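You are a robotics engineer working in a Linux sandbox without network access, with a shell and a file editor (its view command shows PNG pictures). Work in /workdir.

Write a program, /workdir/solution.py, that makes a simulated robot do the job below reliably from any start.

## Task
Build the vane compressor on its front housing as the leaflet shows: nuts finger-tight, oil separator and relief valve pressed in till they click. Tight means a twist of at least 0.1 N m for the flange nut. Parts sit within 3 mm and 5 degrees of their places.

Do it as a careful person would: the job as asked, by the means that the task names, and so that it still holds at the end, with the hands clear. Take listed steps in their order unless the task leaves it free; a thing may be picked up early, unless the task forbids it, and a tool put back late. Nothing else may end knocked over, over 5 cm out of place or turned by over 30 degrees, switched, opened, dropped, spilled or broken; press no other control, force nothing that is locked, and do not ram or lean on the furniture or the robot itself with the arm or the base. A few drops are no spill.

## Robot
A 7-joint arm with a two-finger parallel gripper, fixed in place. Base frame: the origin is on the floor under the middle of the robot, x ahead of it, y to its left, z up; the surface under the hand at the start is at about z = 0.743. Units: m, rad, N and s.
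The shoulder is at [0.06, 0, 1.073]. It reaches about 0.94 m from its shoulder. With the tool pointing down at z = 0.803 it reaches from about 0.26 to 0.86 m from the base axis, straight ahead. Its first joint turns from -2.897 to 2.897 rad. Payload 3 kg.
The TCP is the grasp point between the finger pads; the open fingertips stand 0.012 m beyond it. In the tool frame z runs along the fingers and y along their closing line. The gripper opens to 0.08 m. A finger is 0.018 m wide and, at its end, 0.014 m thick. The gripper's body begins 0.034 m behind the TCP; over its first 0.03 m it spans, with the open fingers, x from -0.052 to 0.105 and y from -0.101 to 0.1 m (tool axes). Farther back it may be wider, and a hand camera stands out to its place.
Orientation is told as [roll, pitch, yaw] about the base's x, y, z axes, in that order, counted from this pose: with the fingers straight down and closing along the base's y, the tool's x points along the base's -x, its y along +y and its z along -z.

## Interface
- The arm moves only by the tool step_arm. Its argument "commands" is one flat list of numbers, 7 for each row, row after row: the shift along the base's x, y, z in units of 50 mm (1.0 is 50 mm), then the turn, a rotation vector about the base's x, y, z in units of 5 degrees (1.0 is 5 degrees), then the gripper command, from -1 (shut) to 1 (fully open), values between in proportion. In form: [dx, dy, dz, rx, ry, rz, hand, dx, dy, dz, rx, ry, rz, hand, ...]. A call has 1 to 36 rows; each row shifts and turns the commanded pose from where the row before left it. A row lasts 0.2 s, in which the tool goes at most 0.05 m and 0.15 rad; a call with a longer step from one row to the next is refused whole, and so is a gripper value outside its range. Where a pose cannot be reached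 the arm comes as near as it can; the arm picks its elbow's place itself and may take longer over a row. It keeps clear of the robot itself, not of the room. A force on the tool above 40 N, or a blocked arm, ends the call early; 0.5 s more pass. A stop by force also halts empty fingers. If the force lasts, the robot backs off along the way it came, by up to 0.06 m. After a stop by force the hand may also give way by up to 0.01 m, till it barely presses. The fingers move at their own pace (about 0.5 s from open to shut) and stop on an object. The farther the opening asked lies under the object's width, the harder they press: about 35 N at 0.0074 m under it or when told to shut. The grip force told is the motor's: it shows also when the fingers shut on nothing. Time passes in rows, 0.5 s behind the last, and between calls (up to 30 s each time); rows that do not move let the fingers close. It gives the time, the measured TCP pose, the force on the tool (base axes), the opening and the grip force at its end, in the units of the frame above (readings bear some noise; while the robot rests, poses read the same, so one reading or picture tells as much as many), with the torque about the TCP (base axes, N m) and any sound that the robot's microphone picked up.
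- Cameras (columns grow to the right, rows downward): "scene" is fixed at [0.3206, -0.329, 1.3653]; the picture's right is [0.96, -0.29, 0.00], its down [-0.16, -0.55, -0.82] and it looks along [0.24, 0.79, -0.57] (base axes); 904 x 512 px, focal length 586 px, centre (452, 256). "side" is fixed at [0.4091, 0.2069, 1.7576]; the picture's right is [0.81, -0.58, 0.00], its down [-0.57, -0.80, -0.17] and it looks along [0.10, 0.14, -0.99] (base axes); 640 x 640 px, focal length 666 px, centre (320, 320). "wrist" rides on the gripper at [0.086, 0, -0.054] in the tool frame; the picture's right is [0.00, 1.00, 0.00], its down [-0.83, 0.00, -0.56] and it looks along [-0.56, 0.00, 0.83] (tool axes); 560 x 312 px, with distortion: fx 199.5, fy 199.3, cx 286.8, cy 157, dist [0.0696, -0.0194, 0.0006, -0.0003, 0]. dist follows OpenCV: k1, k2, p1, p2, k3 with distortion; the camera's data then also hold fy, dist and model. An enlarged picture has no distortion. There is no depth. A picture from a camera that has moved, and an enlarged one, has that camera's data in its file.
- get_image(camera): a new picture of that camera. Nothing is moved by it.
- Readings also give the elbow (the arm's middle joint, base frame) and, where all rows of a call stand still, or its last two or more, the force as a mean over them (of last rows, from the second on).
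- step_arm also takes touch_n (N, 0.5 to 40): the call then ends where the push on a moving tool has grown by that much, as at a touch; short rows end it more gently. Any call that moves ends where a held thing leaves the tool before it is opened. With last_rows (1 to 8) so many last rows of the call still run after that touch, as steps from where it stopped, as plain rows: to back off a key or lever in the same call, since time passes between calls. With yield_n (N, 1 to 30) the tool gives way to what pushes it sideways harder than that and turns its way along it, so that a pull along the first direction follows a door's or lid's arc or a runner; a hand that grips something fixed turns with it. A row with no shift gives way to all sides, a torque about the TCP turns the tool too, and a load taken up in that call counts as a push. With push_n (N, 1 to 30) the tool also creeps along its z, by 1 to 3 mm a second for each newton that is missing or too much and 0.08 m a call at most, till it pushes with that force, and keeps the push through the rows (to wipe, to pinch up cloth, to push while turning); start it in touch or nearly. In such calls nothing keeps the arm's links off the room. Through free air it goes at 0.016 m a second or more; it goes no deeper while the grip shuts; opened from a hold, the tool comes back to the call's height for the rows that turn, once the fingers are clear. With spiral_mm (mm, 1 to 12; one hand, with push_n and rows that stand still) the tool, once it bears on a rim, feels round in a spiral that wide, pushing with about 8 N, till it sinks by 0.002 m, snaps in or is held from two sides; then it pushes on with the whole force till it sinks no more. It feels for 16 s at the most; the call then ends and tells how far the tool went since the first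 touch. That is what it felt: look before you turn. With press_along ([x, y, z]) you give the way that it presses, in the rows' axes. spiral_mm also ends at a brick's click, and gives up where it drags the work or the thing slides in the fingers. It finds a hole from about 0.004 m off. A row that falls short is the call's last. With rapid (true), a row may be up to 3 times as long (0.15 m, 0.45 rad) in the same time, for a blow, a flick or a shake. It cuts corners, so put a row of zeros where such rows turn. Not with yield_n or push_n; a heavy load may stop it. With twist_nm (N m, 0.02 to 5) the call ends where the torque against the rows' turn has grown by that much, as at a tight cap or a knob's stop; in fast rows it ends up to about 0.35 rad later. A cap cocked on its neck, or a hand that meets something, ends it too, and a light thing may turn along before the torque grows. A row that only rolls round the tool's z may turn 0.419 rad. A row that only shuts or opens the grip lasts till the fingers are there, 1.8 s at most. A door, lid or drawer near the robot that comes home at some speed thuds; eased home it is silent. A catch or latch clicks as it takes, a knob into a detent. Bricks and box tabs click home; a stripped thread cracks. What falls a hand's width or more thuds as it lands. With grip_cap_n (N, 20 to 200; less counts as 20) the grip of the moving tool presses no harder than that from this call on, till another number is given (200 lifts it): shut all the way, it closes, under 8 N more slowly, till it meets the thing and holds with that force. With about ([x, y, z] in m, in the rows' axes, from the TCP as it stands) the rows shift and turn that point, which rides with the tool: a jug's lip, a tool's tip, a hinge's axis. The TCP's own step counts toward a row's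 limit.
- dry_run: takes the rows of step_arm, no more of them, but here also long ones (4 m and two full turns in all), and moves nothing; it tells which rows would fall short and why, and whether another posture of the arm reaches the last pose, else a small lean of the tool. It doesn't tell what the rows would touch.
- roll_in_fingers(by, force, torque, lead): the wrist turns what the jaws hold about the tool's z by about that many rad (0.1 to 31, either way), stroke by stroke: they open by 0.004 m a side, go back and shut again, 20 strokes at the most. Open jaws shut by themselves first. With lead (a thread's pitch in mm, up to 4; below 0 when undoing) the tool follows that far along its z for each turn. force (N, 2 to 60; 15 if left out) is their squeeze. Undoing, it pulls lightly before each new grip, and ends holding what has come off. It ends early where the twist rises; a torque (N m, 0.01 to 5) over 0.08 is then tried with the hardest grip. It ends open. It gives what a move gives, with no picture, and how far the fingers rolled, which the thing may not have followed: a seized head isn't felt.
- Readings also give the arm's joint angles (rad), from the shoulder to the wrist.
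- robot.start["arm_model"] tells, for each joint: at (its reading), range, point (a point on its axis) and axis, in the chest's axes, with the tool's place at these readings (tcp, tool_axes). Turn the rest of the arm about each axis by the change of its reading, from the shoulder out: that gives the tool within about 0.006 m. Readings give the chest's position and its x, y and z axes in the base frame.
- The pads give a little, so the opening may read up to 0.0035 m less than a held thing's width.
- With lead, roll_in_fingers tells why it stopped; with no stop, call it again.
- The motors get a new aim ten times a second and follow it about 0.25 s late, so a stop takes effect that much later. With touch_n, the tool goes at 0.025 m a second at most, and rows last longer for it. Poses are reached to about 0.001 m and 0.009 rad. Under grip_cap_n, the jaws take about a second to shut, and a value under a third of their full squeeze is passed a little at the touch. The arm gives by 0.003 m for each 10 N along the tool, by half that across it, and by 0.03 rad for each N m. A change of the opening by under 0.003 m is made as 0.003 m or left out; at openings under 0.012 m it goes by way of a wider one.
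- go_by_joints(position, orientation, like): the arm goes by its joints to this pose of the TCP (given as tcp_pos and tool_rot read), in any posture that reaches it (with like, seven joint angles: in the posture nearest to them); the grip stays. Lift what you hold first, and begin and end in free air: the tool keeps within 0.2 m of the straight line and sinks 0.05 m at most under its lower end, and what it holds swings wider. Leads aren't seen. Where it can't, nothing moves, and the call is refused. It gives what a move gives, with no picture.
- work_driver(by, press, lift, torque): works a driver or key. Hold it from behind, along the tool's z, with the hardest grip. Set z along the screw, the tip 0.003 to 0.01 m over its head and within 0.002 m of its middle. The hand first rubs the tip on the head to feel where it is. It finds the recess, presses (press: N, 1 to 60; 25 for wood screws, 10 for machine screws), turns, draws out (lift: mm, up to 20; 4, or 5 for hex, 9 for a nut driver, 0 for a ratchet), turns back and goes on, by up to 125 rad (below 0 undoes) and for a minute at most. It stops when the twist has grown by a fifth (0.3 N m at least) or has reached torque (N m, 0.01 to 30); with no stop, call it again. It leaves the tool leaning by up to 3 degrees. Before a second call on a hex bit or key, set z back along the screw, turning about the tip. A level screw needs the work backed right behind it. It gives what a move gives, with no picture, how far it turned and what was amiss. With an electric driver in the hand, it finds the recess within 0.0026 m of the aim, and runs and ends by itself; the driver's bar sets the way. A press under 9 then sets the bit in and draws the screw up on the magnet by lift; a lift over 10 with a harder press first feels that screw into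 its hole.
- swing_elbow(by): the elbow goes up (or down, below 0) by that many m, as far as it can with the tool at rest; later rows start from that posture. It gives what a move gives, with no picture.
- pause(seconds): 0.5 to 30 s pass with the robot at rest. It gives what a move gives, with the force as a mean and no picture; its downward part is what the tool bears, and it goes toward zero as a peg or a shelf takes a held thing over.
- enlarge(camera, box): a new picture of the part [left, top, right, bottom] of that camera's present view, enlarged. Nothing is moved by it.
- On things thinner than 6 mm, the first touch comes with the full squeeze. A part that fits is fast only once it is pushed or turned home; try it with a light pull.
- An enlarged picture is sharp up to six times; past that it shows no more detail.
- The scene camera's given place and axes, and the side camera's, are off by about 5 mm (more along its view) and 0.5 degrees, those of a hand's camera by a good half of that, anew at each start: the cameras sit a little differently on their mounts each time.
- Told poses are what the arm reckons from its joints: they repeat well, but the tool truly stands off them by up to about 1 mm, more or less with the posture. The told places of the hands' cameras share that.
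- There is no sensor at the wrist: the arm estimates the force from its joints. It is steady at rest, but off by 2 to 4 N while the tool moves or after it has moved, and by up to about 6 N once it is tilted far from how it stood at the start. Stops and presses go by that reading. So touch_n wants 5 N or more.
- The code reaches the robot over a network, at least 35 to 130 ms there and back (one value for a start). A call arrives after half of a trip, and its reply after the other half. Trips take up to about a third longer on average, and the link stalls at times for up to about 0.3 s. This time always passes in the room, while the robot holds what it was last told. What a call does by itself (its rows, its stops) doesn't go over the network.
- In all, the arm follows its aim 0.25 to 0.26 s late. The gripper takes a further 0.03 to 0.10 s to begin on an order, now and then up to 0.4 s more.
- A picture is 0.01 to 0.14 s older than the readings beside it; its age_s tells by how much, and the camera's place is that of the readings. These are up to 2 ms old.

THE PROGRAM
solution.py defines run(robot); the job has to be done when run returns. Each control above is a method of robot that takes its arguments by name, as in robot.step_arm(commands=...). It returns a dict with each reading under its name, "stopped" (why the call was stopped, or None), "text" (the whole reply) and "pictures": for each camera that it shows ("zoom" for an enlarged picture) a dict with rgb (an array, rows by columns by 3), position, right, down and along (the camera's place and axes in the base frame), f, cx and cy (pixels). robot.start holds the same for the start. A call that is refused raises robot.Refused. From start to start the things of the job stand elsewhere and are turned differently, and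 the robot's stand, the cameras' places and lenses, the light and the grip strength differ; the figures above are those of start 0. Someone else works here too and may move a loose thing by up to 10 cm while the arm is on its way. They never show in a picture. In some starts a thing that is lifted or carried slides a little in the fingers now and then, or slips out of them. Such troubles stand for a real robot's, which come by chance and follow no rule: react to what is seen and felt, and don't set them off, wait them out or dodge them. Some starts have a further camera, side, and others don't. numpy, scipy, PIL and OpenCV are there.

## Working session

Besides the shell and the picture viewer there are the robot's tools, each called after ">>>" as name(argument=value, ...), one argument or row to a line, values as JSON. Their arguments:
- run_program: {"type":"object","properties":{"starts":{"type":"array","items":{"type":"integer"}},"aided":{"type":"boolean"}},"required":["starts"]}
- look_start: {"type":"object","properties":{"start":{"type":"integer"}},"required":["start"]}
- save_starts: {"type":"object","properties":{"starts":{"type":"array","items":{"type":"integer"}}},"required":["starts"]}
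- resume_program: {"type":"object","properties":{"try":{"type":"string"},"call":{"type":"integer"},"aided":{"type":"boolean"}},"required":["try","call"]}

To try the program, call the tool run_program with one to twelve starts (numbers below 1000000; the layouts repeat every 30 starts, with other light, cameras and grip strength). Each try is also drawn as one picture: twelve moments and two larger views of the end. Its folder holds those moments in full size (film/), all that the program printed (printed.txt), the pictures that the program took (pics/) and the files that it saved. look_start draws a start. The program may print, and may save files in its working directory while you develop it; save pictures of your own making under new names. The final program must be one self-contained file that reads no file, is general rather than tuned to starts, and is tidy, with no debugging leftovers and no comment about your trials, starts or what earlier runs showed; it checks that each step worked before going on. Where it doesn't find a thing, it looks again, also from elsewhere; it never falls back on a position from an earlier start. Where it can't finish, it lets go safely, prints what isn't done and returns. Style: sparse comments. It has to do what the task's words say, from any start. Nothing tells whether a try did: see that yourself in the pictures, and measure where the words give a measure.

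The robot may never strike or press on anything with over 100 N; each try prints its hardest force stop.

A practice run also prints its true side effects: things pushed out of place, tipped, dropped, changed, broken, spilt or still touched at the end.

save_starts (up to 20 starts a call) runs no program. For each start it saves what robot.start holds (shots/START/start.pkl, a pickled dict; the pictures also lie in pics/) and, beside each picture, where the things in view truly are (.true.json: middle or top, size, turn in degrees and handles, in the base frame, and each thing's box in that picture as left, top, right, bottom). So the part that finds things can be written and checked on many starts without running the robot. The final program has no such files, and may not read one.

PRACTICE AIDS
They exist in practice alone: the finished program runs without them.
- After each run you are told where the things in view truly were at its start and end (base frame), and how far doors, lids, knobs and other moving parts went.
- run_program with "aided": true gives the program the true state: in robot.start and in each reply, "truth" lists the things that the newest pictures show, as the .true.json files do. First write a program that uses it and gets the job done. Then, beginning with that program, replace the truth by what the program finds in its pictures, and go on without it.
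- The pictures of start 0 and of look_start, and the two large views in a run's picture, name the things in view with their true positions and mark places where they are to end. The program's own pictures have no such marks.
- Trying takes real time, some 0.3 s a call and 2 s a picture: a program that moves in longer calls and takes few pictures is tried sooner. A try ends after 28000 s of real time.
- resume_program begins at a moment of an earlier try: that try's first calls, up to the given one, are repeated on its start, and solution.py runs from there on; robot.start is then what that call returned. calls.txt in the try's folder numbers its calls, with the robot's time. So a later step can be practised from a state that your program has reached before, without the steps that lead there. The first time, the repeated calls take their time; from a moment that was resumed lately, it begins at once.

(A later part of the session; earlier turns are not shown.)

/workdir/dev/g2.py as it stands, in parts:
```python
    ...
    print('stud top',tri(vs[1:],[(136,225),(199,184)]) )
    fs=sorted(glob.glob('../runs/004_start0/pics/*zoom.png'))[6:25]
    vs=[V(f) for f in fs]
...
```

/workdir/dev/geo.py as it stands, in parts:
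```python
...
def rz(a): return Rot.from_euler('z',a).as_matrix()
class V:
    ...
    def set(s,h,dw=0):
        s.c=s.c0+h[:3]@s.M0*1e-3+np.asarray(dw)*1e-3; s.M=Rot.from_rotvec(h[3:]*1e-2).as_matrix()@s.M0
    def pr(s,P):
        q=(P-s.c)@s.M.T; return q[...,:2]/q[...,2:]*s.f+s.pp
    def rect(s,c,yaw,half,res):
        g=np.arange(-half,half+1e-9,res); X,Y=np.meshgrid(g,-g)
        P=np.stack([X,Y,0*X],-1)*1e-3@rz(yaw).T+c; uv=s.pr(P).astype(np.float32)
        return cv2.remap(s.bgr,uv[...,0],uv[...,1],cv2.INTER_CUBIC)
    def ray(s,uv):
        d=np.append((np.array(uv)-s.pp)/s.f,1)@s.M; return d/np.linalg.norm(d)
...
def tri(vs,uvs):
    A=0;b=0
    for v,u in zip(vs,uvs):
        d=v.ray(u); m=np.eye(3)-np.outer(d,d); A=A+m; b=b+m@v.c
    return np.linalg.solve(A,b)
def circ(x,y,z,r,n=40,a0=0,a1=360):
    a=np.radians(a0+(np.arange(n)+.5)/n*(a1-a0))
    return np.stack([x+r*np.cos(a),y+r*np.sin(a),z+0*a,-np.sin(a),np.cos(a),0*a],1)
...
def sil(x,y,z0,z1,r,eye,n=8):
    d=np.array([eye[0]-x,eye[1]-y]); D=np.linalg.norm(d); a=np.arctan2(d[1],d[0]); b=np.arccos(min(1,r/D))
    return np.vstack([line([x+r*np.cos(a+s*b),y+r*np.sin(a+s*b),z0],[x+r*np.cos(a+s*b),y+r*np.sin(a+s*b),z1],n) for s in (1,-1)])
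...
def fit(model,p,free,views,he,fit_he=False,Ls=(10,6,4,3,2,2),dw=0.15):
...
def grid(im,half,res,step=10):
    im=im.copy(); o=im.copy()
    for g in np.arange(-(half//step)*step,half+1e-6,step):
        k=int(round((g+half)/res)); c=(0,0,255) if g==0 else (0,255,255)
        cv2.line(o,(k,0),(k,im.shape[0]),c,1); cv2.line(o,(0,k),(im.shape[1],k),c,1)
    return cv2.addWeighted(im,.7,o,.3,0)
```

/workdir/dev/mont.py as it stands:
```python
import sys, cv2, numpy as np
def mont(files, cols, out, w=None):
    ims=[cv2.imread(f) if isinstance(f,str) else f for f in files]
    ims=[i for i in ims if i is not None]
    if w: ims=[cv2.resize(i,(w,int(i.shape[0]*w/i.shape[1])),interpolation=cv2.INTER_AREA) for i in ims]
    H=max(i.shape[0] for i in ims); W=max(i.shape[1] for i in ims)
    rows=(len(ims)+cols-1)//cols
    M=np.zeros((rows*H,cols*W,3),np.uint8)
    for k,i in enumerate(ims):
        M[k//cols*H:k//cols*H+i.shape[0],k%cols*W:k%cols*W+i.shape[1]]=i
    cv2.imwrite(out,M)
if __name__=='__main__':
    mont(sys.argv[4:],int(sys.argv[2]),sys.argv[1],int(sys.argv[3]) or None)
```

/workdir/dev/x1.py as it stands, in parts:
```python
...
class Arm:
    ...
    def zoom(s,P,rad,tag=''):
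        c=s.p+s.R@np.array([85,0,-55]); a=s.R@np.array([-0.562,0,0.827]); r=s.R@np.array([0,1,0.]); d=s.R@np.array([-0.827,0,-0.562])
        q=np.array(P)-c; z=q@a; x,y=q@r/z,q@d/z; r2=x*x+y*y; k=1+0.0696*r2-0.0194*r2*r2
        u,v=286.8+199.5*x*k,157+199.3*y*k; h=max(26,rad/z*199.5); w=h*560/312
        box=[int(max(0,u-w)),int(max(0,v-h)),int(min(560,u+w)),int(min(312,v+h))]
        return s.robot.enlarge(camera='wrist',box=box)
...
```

View /tmp/a.png

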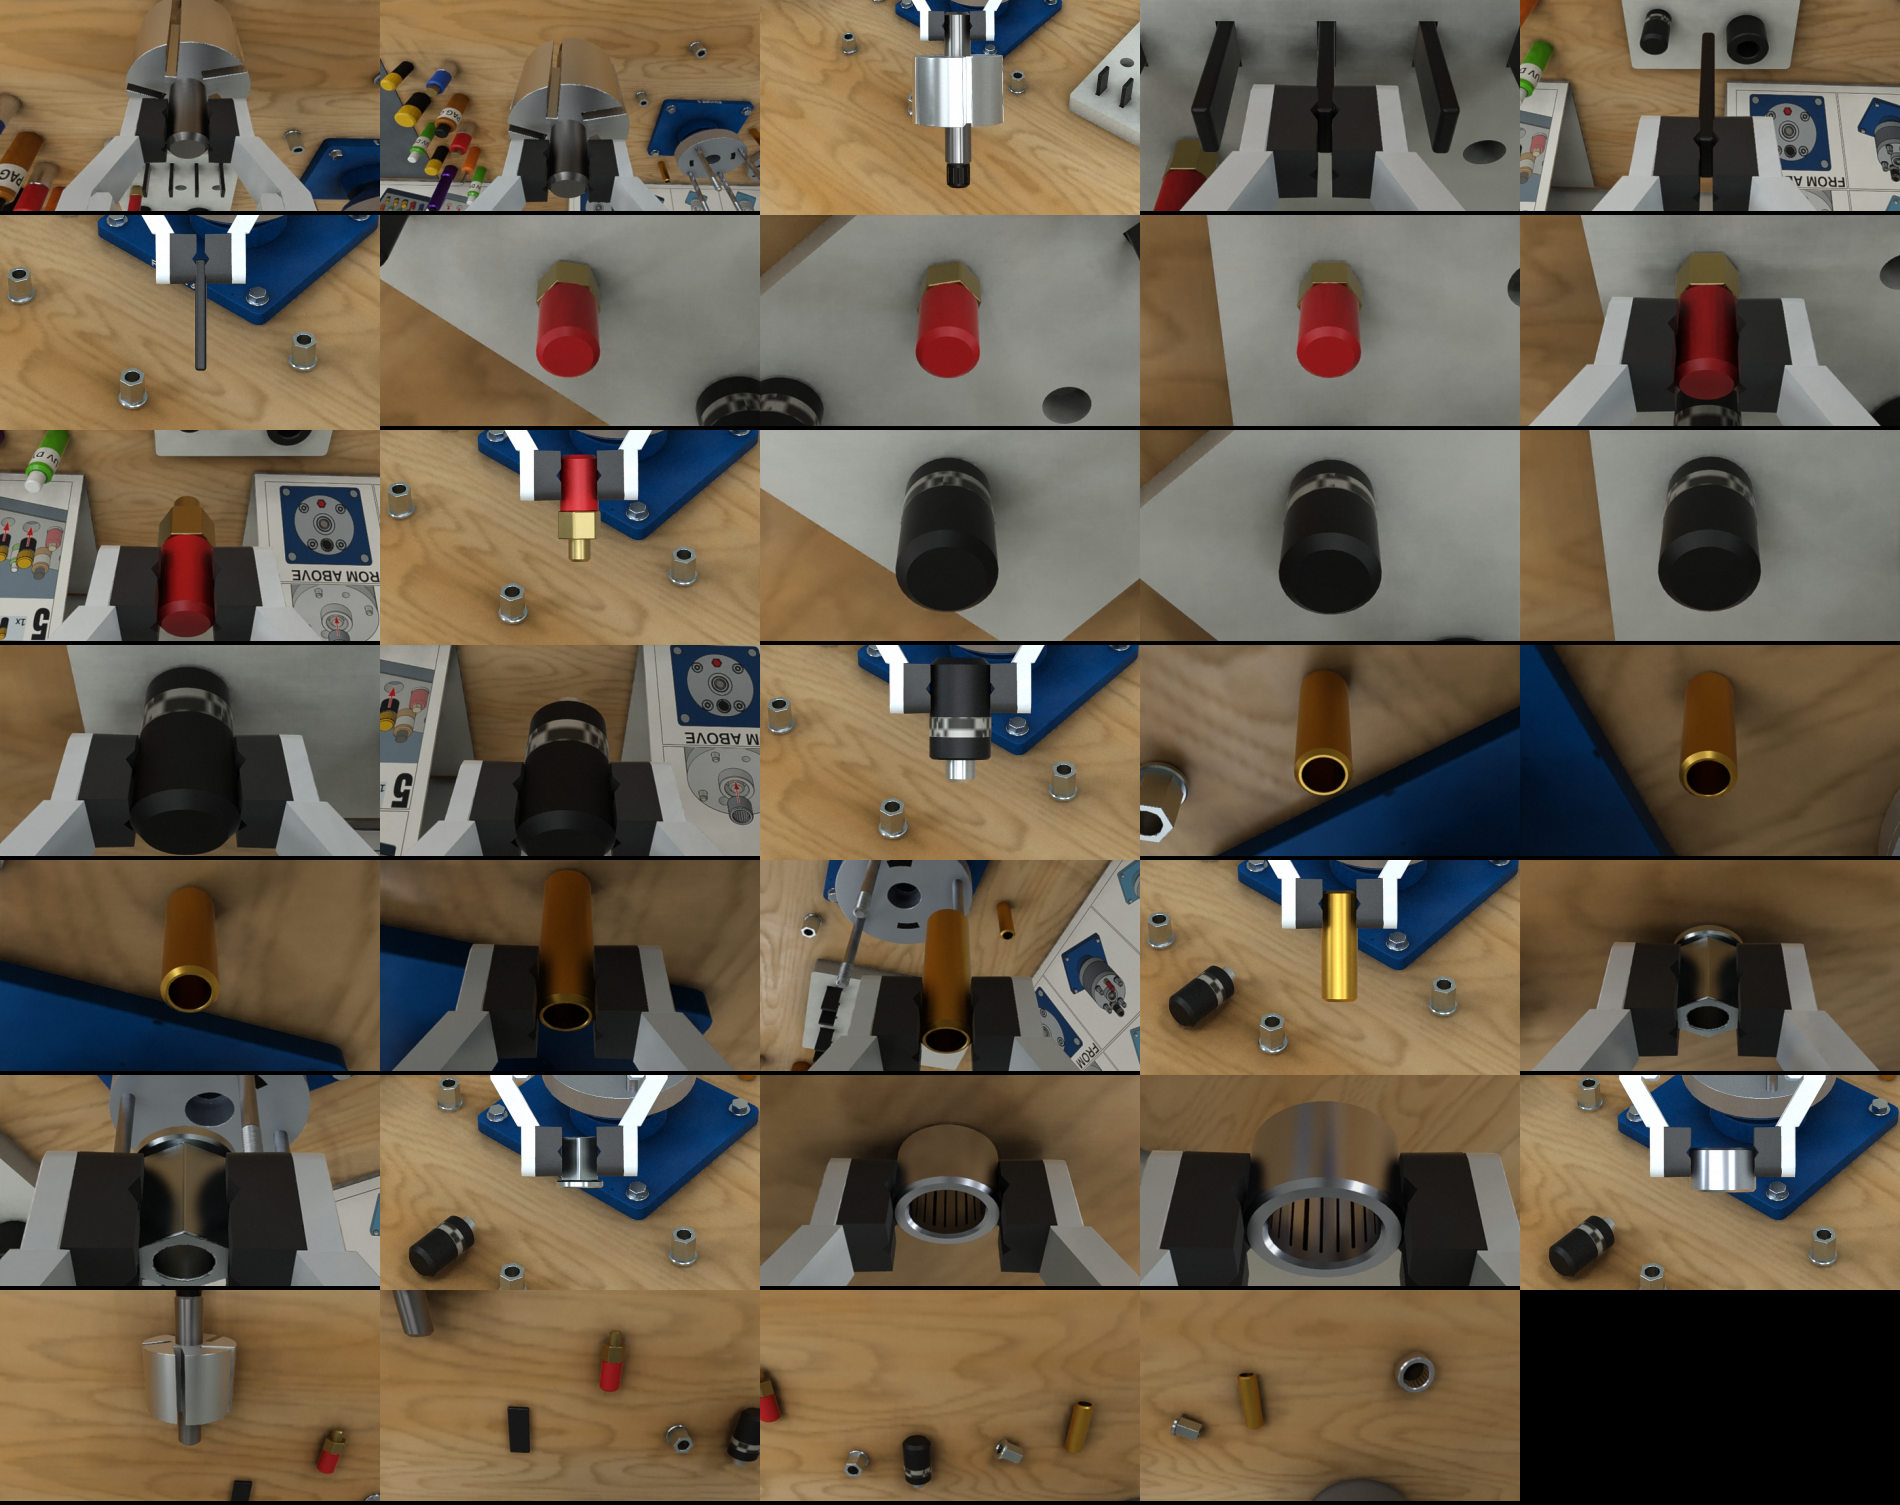

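```bash
cd /workdir/dev; cat > g4.py <<'E'
from geo import *
from mont import mont
o=[]
for k,off,half,res in ((13,50,60,.2),(32,25,30,.1),(58,15,30,.1),(84,15,30,.1),(111,20,30,.1),(147,0,45,.15)):
    v=V('../runs/009_start0/pics/%03d_zoom.png'%k)
    Q=np.array([.44,.06,1.02]); d=Q-v.c; d/=np.linalg.norm(d); z=np.array([0,0,-1.]); z-=d*(z@d); z/=np.linalg.norm(z); y=np.cross(z,d)
    g=np.arange(-half,half+1e-9,res); X,Y=np.meshgrid(g,g)
    uv=v.pr(Q+((X[...,None]+3.2)*y+(Y[...,None]+off-2.5)*z)*1e-3).astype(np.float32)
    o.append(grid(cv2.remap(v.bgr,uv[...,0],uv[...,1],cv2.INTER_CUBIC),half,res,5 if half<50 else 10))
mont(o,3,'/tmp/a.png')
he=np.array([1.1,-1.41,3.76,.12,.08,.49])
def L(*ks):
    vs=[V('../runs/009_start0/pics/%03d_zoom.png'%k) for k in ks]
    for v in vs: v.set(he)
    return vs
def m(p,e): return np.vstack([circ(0,0,0,p['rt'],40),circ(0,0,p['zc'],p['r'],40),sil(0,0,-18,-3,p['r'],e,15)])
C=np.array([710,203,743]); R=rz(np.radians(34))
for ks,uv,rt,r,zc in (((42,45,47),[(188,141),(188,142),(189,141)],5.5,6.5,-1.3),((68,71,73),[(187,147),(190,149),(190,147)],8.5,11,-2.5),((94,97,99),[(183,130),(188,131),(190,131)],5.3,6.25,-.8)):
    vs=L(*ks); c=tri(vs,np.array(uv)*560/380)*1e3
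    p,_,_=fit(m,dict(X=c[0],Y=c[1],Z=c[2],yaw=0,rt=rt,r=r,zc=zc),['X','Y','Z','rt','r','zc'],vs,he,Ls=(6,4,3,2,2),dw=.05)
    print((np.array([p['X'],p['Y'],p['Z']])-C)@R)
# camera in tool frame
import re
fs=sorted(glob.glob('../runs/004_start0/pics/*zoom.png'))
poses=[eval('('+l[5:].replace('] [','],[')+')') for l in open('../runs/004_start0/printed.txt') if l.startswith('POSE')]
A=[];B=[]
for f,(p,r,q) in zip(fs[6:25],poses):
    v=V(f); Rt=Rot.from_euler('xyz',r).as_matrix()@np.diag([-1,1,-1]); A.append((v.c0-p)@Rt*1e3); B.append(v.M0@Rt)
A=np.array(A);B=np.array(B); print(A.mean(0),A.std(0),B.mean(0).round(4),B.std(0).max())
v=V(fs[3]); v.c0=A.mean(0)*1e-3; v.M0=B.mean(0); v.set(he)
for uv in [(160,70),(380,72),(143,257),(393,258),(101,69),(443,72)]:
    d=v.ray(uv); print(((v.c+d*(0.0088-v.c[0])/d[0])*1e3).round(2))
E
python3 g4.py
```

```text
rms 0.377 {'X': 728.75, 'Y': 162.56, 'Z': 791.28, 'rt': 5.55, 'r': 6.94, 'zc': -1.76} he [ 1.1  -1.41  3.76  0.12  0.08  0.49] dw [0.07 0.06 0.04]
[ -7.06732371 -44.01713817  48.27874414]
rms 0.371 {'X': 779.88, 'Y': 197.86, 'Z': 797.04, 'rt': 8.47, 'r': 10.95, 'zc': -2.59} he [ 1.1  -1.41  3.76  0.12  0.08  0.49] dw [0.11 0.07 0.06]
[ 55.05909359 -43.33935208  54.04456927]
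rms 0.267 {'X': 513.13, 'Y': 472.64, 'Z': 781.31, 'rt': 4.76, 'r': 6.53, 'zc': -1.12} he [ 1.1  -1.41  3.76  0.12  0.08  0.49] dw [0.03 0.04 0.03]
[-12.43311884 333.63087854  38.30842732]
[ 84.76658778  -0.31677895 -55.20829752] [0.15077758 0.15229078 0.16872502] [[ 5.000e-04  1.000e+00 -4.000e-04]
 [-8.266e-01  2.000e-04 -5.628e-01]
 [-5.628e-01  6.000e-04  8.266e-01]] 0.0008556354361451098
[ 8.8  -8.39  9.83]
[8.8  8.47 9.75]
[ 8.8  -8.2  -5.49]
[ 8.8   8.35 -5.47]
[  8.8  -12.92   9.9 ]
[ 8.8  13.3   9.78]
```

View /tmp/a.png

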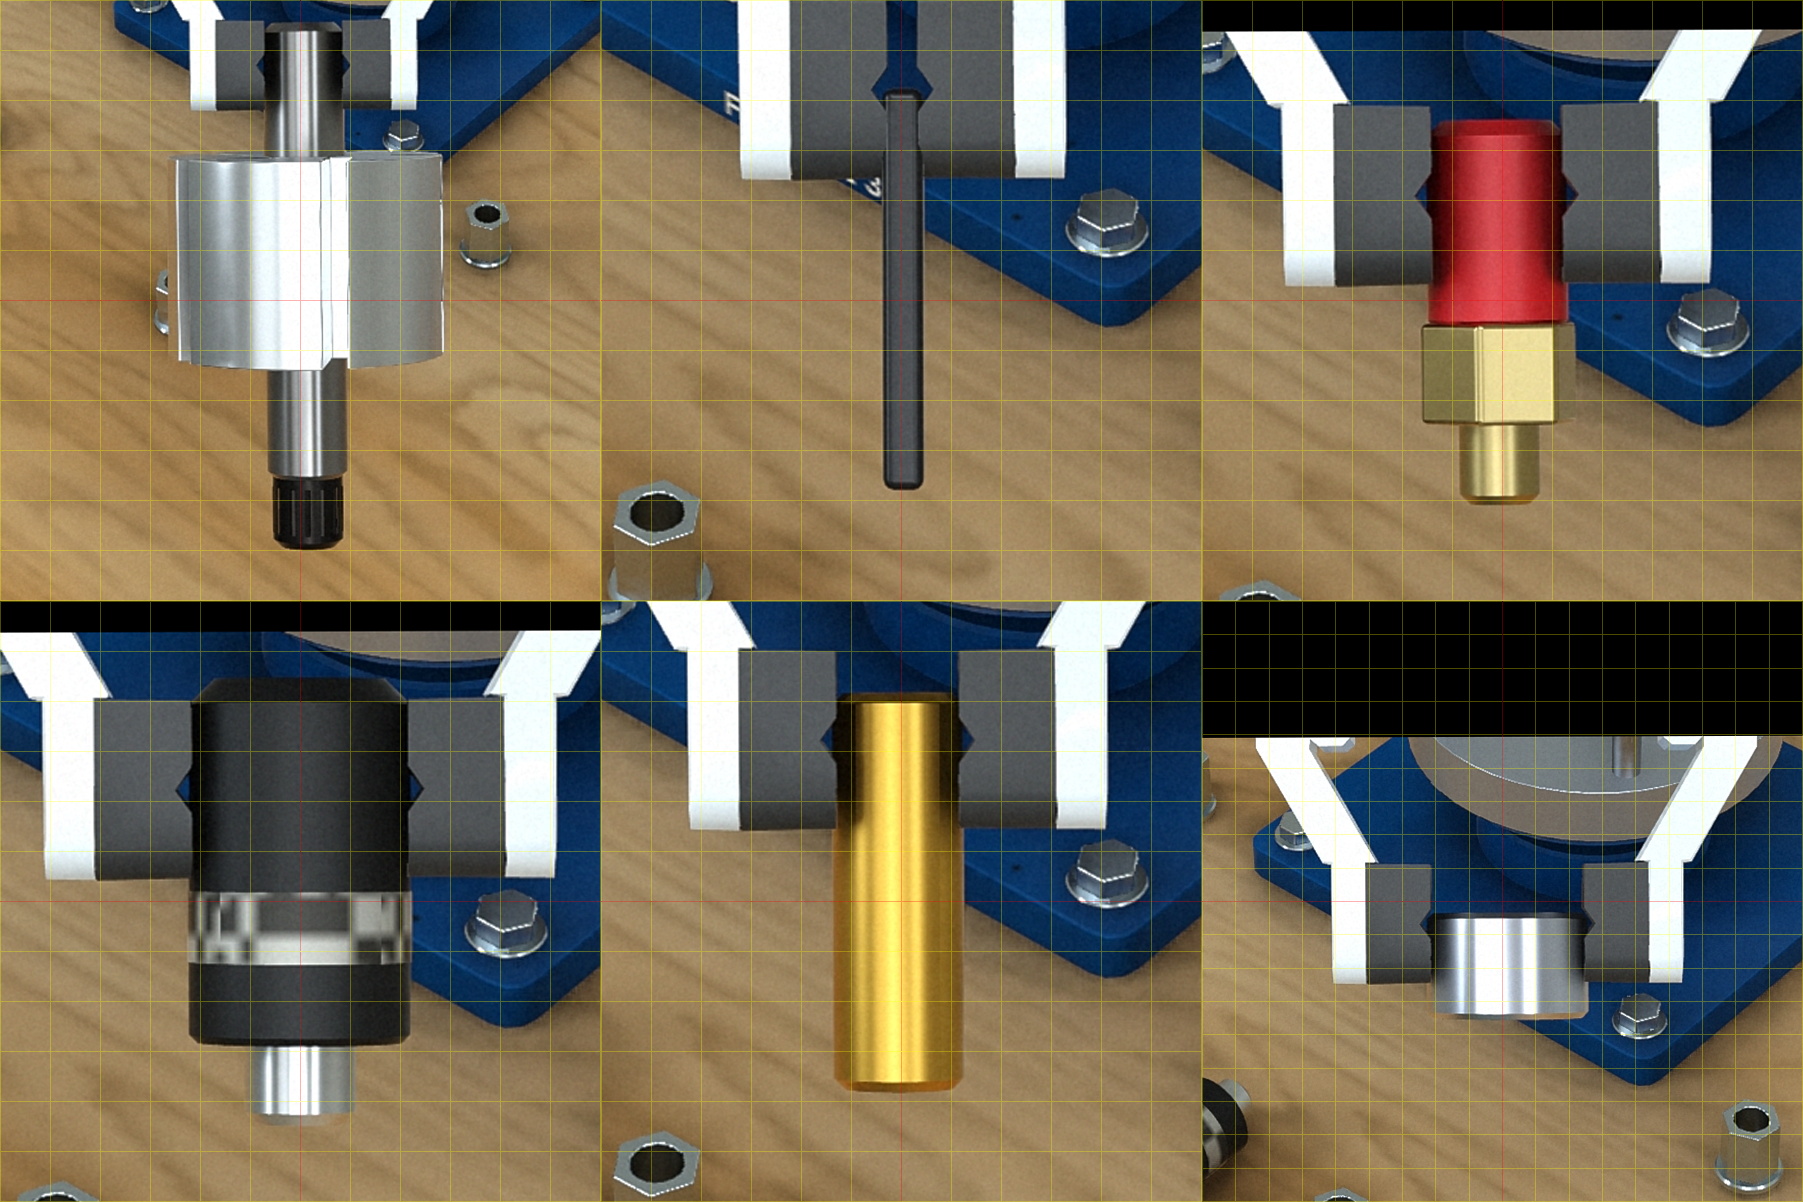

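```bash
cd /workdir
cd dev; cat > g5.py <<'E'
from geo import *
from mont import mont
he=np.array([1.1,-1.41,3.76,.12,.08,.49])
H=np.array([565.63,385.75,743])*1e-3; HY=np.radians(-57.62); R=rz(HY)
def L(*ks):
    vs=[V('../runs/003_start0/pics/%03d_zoom.png'%k) for k in ks]
    for v in vs: v.set(he)
    return vs
vs=L(5,8,10,13)
def T(vs,uv): print(((tri(vs,uv)-H)@R*1e3).round(1))
T([vs[0],vs[1],vs[2]],[(368,183),(369,176),(400,69)]); T([vs[0],vs[1],vs[3]],[(183,177),(180,171),(162,52)])
sc=V('../shots/0/pics/000_scene.png'); sd=V('../shots/0/pics/000_side.png'); z=V('../runs/001_start0/pics/001_zoom.png')
T([z,sd],[(176,322),(258,136)]);T([z,sd],[(571,495),(509,224)]);T([z,sd],[(721,131),(602,56)])
mont([grid(vs[2].rect(H+[0,0,.010],HY,90,.3),90,.3),grid(vs[3].rect(H+[0,0,.010],HY,90,.3),90,.3),grid(L(102)[0].rect(np.array([.71,.203,.761])+rz(np.radians(34))@[.015,0,0],np.radians(34),120,.4),120,.4)],3,'/tmp/a.png')
import json
im=np.full((700,1000,3),255,np.uint8); col={'needle bearing':(255,0,0),'oval cylinder':(0,0,0),'slotted rotor':(0,0,255),'vane':(100,100,100),'valve sleeve':(0,160,255),'end plate':(0,160,0),'flange nut':(255,0,255)}
for s in range(15):
    D={}
    for f in glob.glob(f'../shots/{s}/pics/*.true.json'):
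        for t in json.load(open(f))['things']: D[(t['name'],tuple(t['centre']))]=t
    va=[t for t in D.values() if t['name']=='vane']; c=np.mean([t['centre'] for t in va],0); Rv=rz(np.radians(va[0]['yaw']-90))
    print(s,'robot',((0-c)@Rv*1e3).round()[:2],'vane r',np.hypot(*c[:2]).round(3),[(t['name'],round(float(np.hypot(t['centre'][0]-.06,t['centre'][1])),3)) for t in D.values() if np.hypot(t['centre'][0]-.06,t['centre'][1])>.78])
    for t in D.values():
        q=(t['centre']-c)@Rv*1e3; cv2.circle(im,(int(q[0]+720),int(450-q[1])),int(t['size'][0]*500),col[t['name']],1)
q=(H-[.663,.171,0])@rz(np.radians(-56))*1e3; cv2.circle(im,(int(q[0]+720),int(450-q[1])),50,(200,100,0),4)
cv2.imwrite('/tmp/b.png',im)
E
python3 g5.py
```

```text
[-59.6  55.1  10.2]
[58.6 52.9 16.3]
[-202.3  170.3    9.2]
[217.  181.1   8.6]
[214.2 317.6 273.4]
0 robot [-229. -645.] vane r 0.685 []
1 robot [-262. -542.] vane r 0.602 []
2 robot [-272. -617.] vane r 0.674 [('needle bearing', 0.87), ('needle bearing', 0.791)]
3 robot [-178. -690.] vane r 0.713 [('needle bearing', 0.786), ('needle bearing', 0.836), ('slotted rotor', 0.803), ('end plate', 0.814)]
4 robot [-160. -570.] vane r 0.592 []
5 robot [-140. -624.] vane r 0.639 [('needle bearing', 0.854), ('oval cylinder', 0.796), ('valve sleeve', 0.854), ('valve sleeve', 0.826)]
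6 robot [ -26. -547.] vane r 0.548 []
7 robot [-152. -651.] vane r 0.668 [('needle bearing', 0.81), ('needle bearing', 0.816), ('slotted rotor', 0.801), ('valve sleeve', 0.792)]
8 robot [-251. -636.] vane r 0.684 [('slotted rotor', 0.824)]
9 robot [-151. -684.] vane r 0.701 [('needle bearing', 0.841), ('valve sleeve', 0.842), ('end plate', 0.877)]
10 robot [-213. -587.] vane r 0.624 []
11 robot [-148. -658.] vane r 0.675 [('needle bearing', 0.829), ('slotted rotor', 0.807), ('valve sleeve', 0.822)]
12 robot [-461. -633.] vane r 0.783 [('needle bearing', 0.839), ('end plate', 0.85)]
13 robot [ -99. -594.] vane r 0.602 [('needle bearing', 0.797)]
14 robot [-287. -631.] vane r 0.693 []
```

View /tmp/a.png

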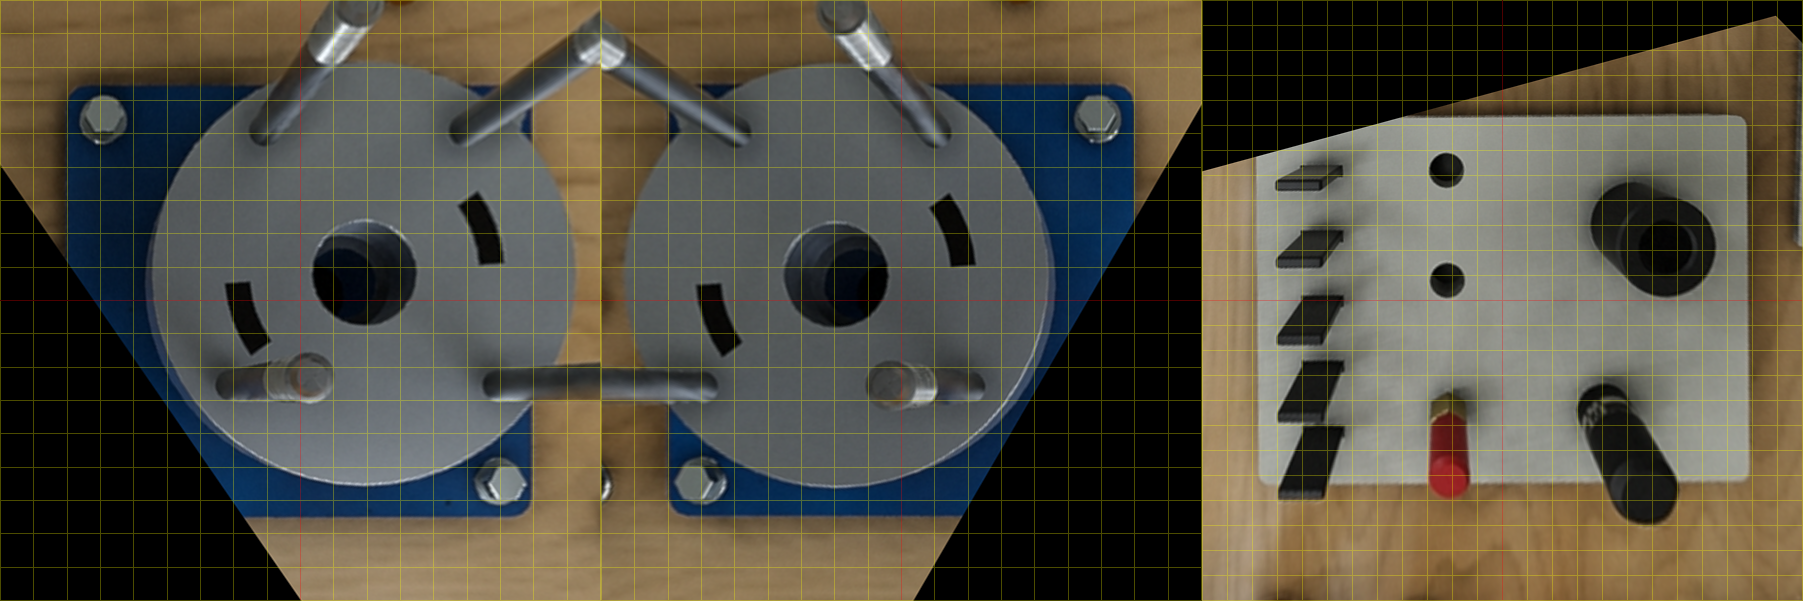

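View /tmp/b.png

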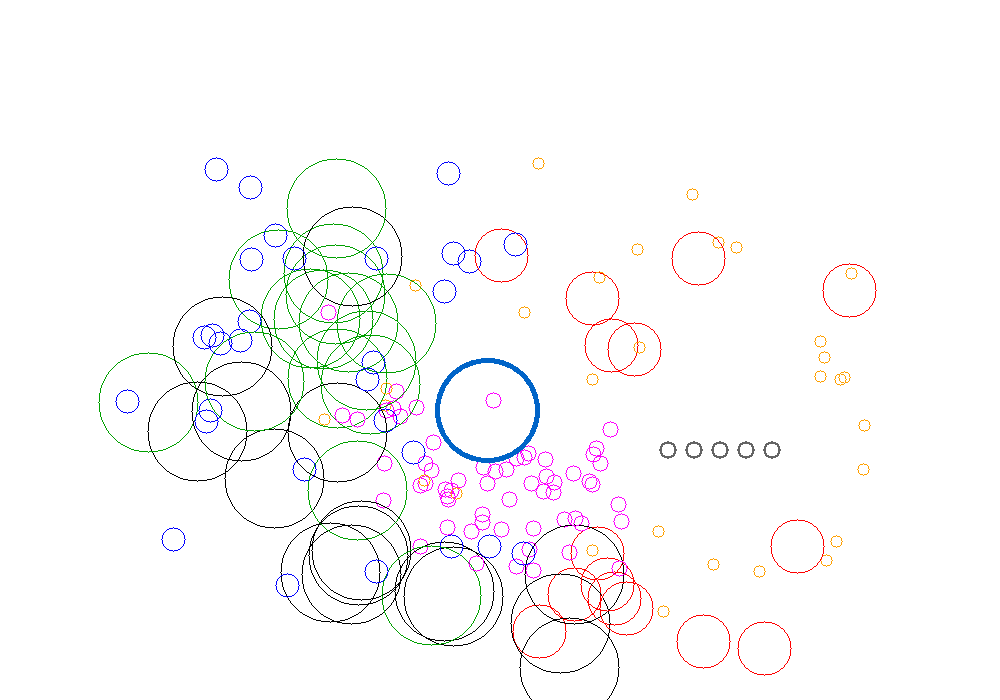

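```bash
cd /workdir && ls && ls dev runs shots && cat dev/geo.py
```

```text
dev
pics
runs
shots
solution.py
start0
dev:
g1.py
g2.py
g3.py
g4.py
g5.py
geo.py
mont.py
x0.py
x1.py

runs:
001_start0
003_start0
004_start0
005_start0
006_start0
007_start0
007_start13
007_start4
008_start0
009_start0

shots:
0
1
10
11
12
13
14
2
3
4
5
6
7
8
9
import numpy as np, cv2, json, glob
from scipy.spatial.transform import Rotation as Rot
from scipy.optimize import least_squares
def rz(a): return Rot.from_euler('z',a).as_matrix()
class V:
    def __init__(s,fn):
        d=json.load(open(fn[:-4]+'.json')); s.bgr=cv2.imread(fn); s.fn=fn
        s.c0=np.array(d['position']); s.M0=np.array([d['right'],d['down'],d['along']]); s.f=d['f']; s.pp=np.array([d['cx'],d['cy']])-0.5
        s.img=cv2.GaussianBlur(np.sqrt(s.bgr.astype(np.float32)+4)*16,(0,0),0.7)
        s.set(np.zeros(6))
    def set(s,h,dw=0):
        s.c=s.c0+h[:3]@s.M0*1e-3+np.asarray(dw)*1e-3; s.M=Rot.from_rotvec(h[3:]*1e-2).as_matrix()@s.M0
    def pr(s,P):
        q=(P-s.c)@s.M.T; return q[...,:2]/q[...,2:]*s.f+s.pp
    def rect(s,c,yaw,half,res):
        g=np.arange(-half,half+1e-9,res); X,Y=np.meshgrid(g,-g)
        P=np.stack([X,Y,0*X],-1)*1e-3@rz(yaw).T+c; uv=s.pr(P).astype(np.float32)
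        return cv2.remap(s.bgr,uv[...,0],uv[...,1],cv2.INTER_CUBIC)
    def ray(s,uv):
        d=np.append((np.array(uv)-s.pp)/s.f,1)@s.M; return d/np.linalg.norm(d)
    def at(s,uv,z):
        d=s.ray(uv); return s.c+d*(z-s.c[2])/d[2]
def tri(vs,uvs):
    A=0;b=0
    for v,u in zip(vs,uvs):
        d=v.ray(u); m=np.eye(3)-np.outer(d,d); A=A+m; b=b+m@v.c
    return np.linalg.solve(A,b)
def circ(x,y,z,r,n=40,a0=0,a1=360):
    a=np.radians(a0+(np.arange(n)+.5)/n*(a1-a0))
    return np.stack([x+r*np.cos(a),y+r*np.sin(a),z+0*a,-np.sin(a),np.cos(a),0*a],1)
def line(p,q,n=8):
    p,q=np.array(p,float),np.array(q,float); t=(np.arange(n)+1)/(n+1)
    return np.hstack([p+t[:,None]*(q-p),np.tile((q-p)/np.linalg.norm(q-p),(n,1))])
def sil(x,y,z0,z1,r,eye,n=8):
    d=np.array([eye[0]-x,eye[1]-y]); D=np.linalg.norm(d); a=np.arctan2(d[1],d[0]); b=np.arccos(min(1,r/D))
    return np.vstack([line([x+r*np.cos(a+s*b),y+r*np.sin(a+s*b),z0],[x+r*np.cos(a+s*b),y+r*np.sin(a+s*b),z1],n) for s in (1,-1)])
def pol(r,a): return r*np.cos(np.radians(a)),r*np.sin(np.radians(a))
def world(model,p,v):
    R=rz(np.radians(p['yaw'])); c=np.array([p['X'],p['Y'],p['Z']])
    m=model(p,(v.c*1e3-c)@R)
    return (m[:,:3]@R.T+c)*1e-3,m[:,3:]@R.T
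def search(v,P,Tn,L):
    uv=v.pr(P); t=v.pr(P+Tn*1e-4)-uv; t/=np.linalg.norm(t,axis=1)[:,None]+1e-12; n=np.stack([t[:,1],-t[:,0]],1)
    s=np.arange(-L-.5,L+.51,.25)
    pr=0
    for k in (-1.5,0,1.5):
        q=(uv[:,None]+k*t[:,None]+s[None,:,None]*n[:,None]).astype(np.float32)
        pr=pr+cv2.remap(v.img,q[...,0],q[...,1],cv2.INTER_CUBIC,borderMode=cv2.BORDER_REPLICATE)/3
    g=np.linalg.norm(pr[:,4:]-pr[:,:-4],axis=2); s=s[2:-2]
    k=np.argmax(g*np.exp(-.5*(s/L)**2),1); gm=g[np.arange(len(g)),k]
    H,W=v.img.shape[:2]
    ok=(gm>5)&(k>0)&(k<len(s)-1)&(uv[:,0]>3)&(uv[:,1]>3)&(uv[:,0]<W-4)&(uv[:,1]<H-4)
    return uv+s[k][:,None]*n,n,ok
def fit(model,p,free,views,he,fit_he=False,Ls=(10,6,4,3,2,2),dw=0.15):
    p=dict(p); he=np.array(he,float); D=np.zeros((len(views),3))
    for L in Ls:
        obs=[]
        for v,d in zip(views,D):
            v.set(he,d); obs.append(search(v,*world(model,p,v),L))
        nf=len(free)
        def res(x):
            q=dict(p); q.update(zip(free,x[:nf])); h=x[nf:nf+6]; out=[(h-(0 if fit_he else he))*(0.1 if fit_he else 1e3)]
            for v,(u,n,ok),d in zip(views,obs,x[nf+6:].reshape(-1,3)):
                v.set(h,d); r=((v.pr(world(model,q,v)[0])-u)*n).sum(1)[ok]; c=L/4
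                out+= [np.sign(r)*c*np.sqrt(np.log1p((r/c)**2)),d/dw*1.0]
            return np.concatenate(out)
        o=least_squares(res,np.r_[[p[k] for k in free],he,D.ravel()],max_nfev=8,diff_step=None); res(o.x)
        p.update(zip(free,o.x[:nf])); he=o.x[nf:nf+6]; D=o.x[nf+6:].reshape(-1,3)
    print('rms',np.sqrt(np.mean(o.fun**2)).round(3),{k:round(float(p[k]),2) for k in free},'he',he.round(2),'dw',D.std(0).round(2))
    return p,he,D
def draw(model,p,v,k=1):
    im=cv2.resize(v.bgr,None,fx=k,fy=k,interpolation=cv2.INTER_CUBIC)
    for u in v.pr(world(model,p,v)[0]): cv2.circle(im,tuple(int(x) for x in np.clip(((u+.5)*k-.5)*16,-1e6,1e6)),10,(0,255,0),-1,cv2.LINE_AA,4)
    return im
def grid(im,half,res,step=10):
    im=im.copy(); o=im.copy()
    for g in np.arange(-(half//step)*step,half+1e-6,step):
        k=int(round((g+half)/res)); c=(0,0,255) if g==0 else (0,255,255)
        cv2.line(o,(k,0),(k,im.shape[0]),c,1); cv2.line(o,(0,k),(im.shape[1],k),c,1)
    return cv2.addWeighted(im,.7,o,.3,0)
```

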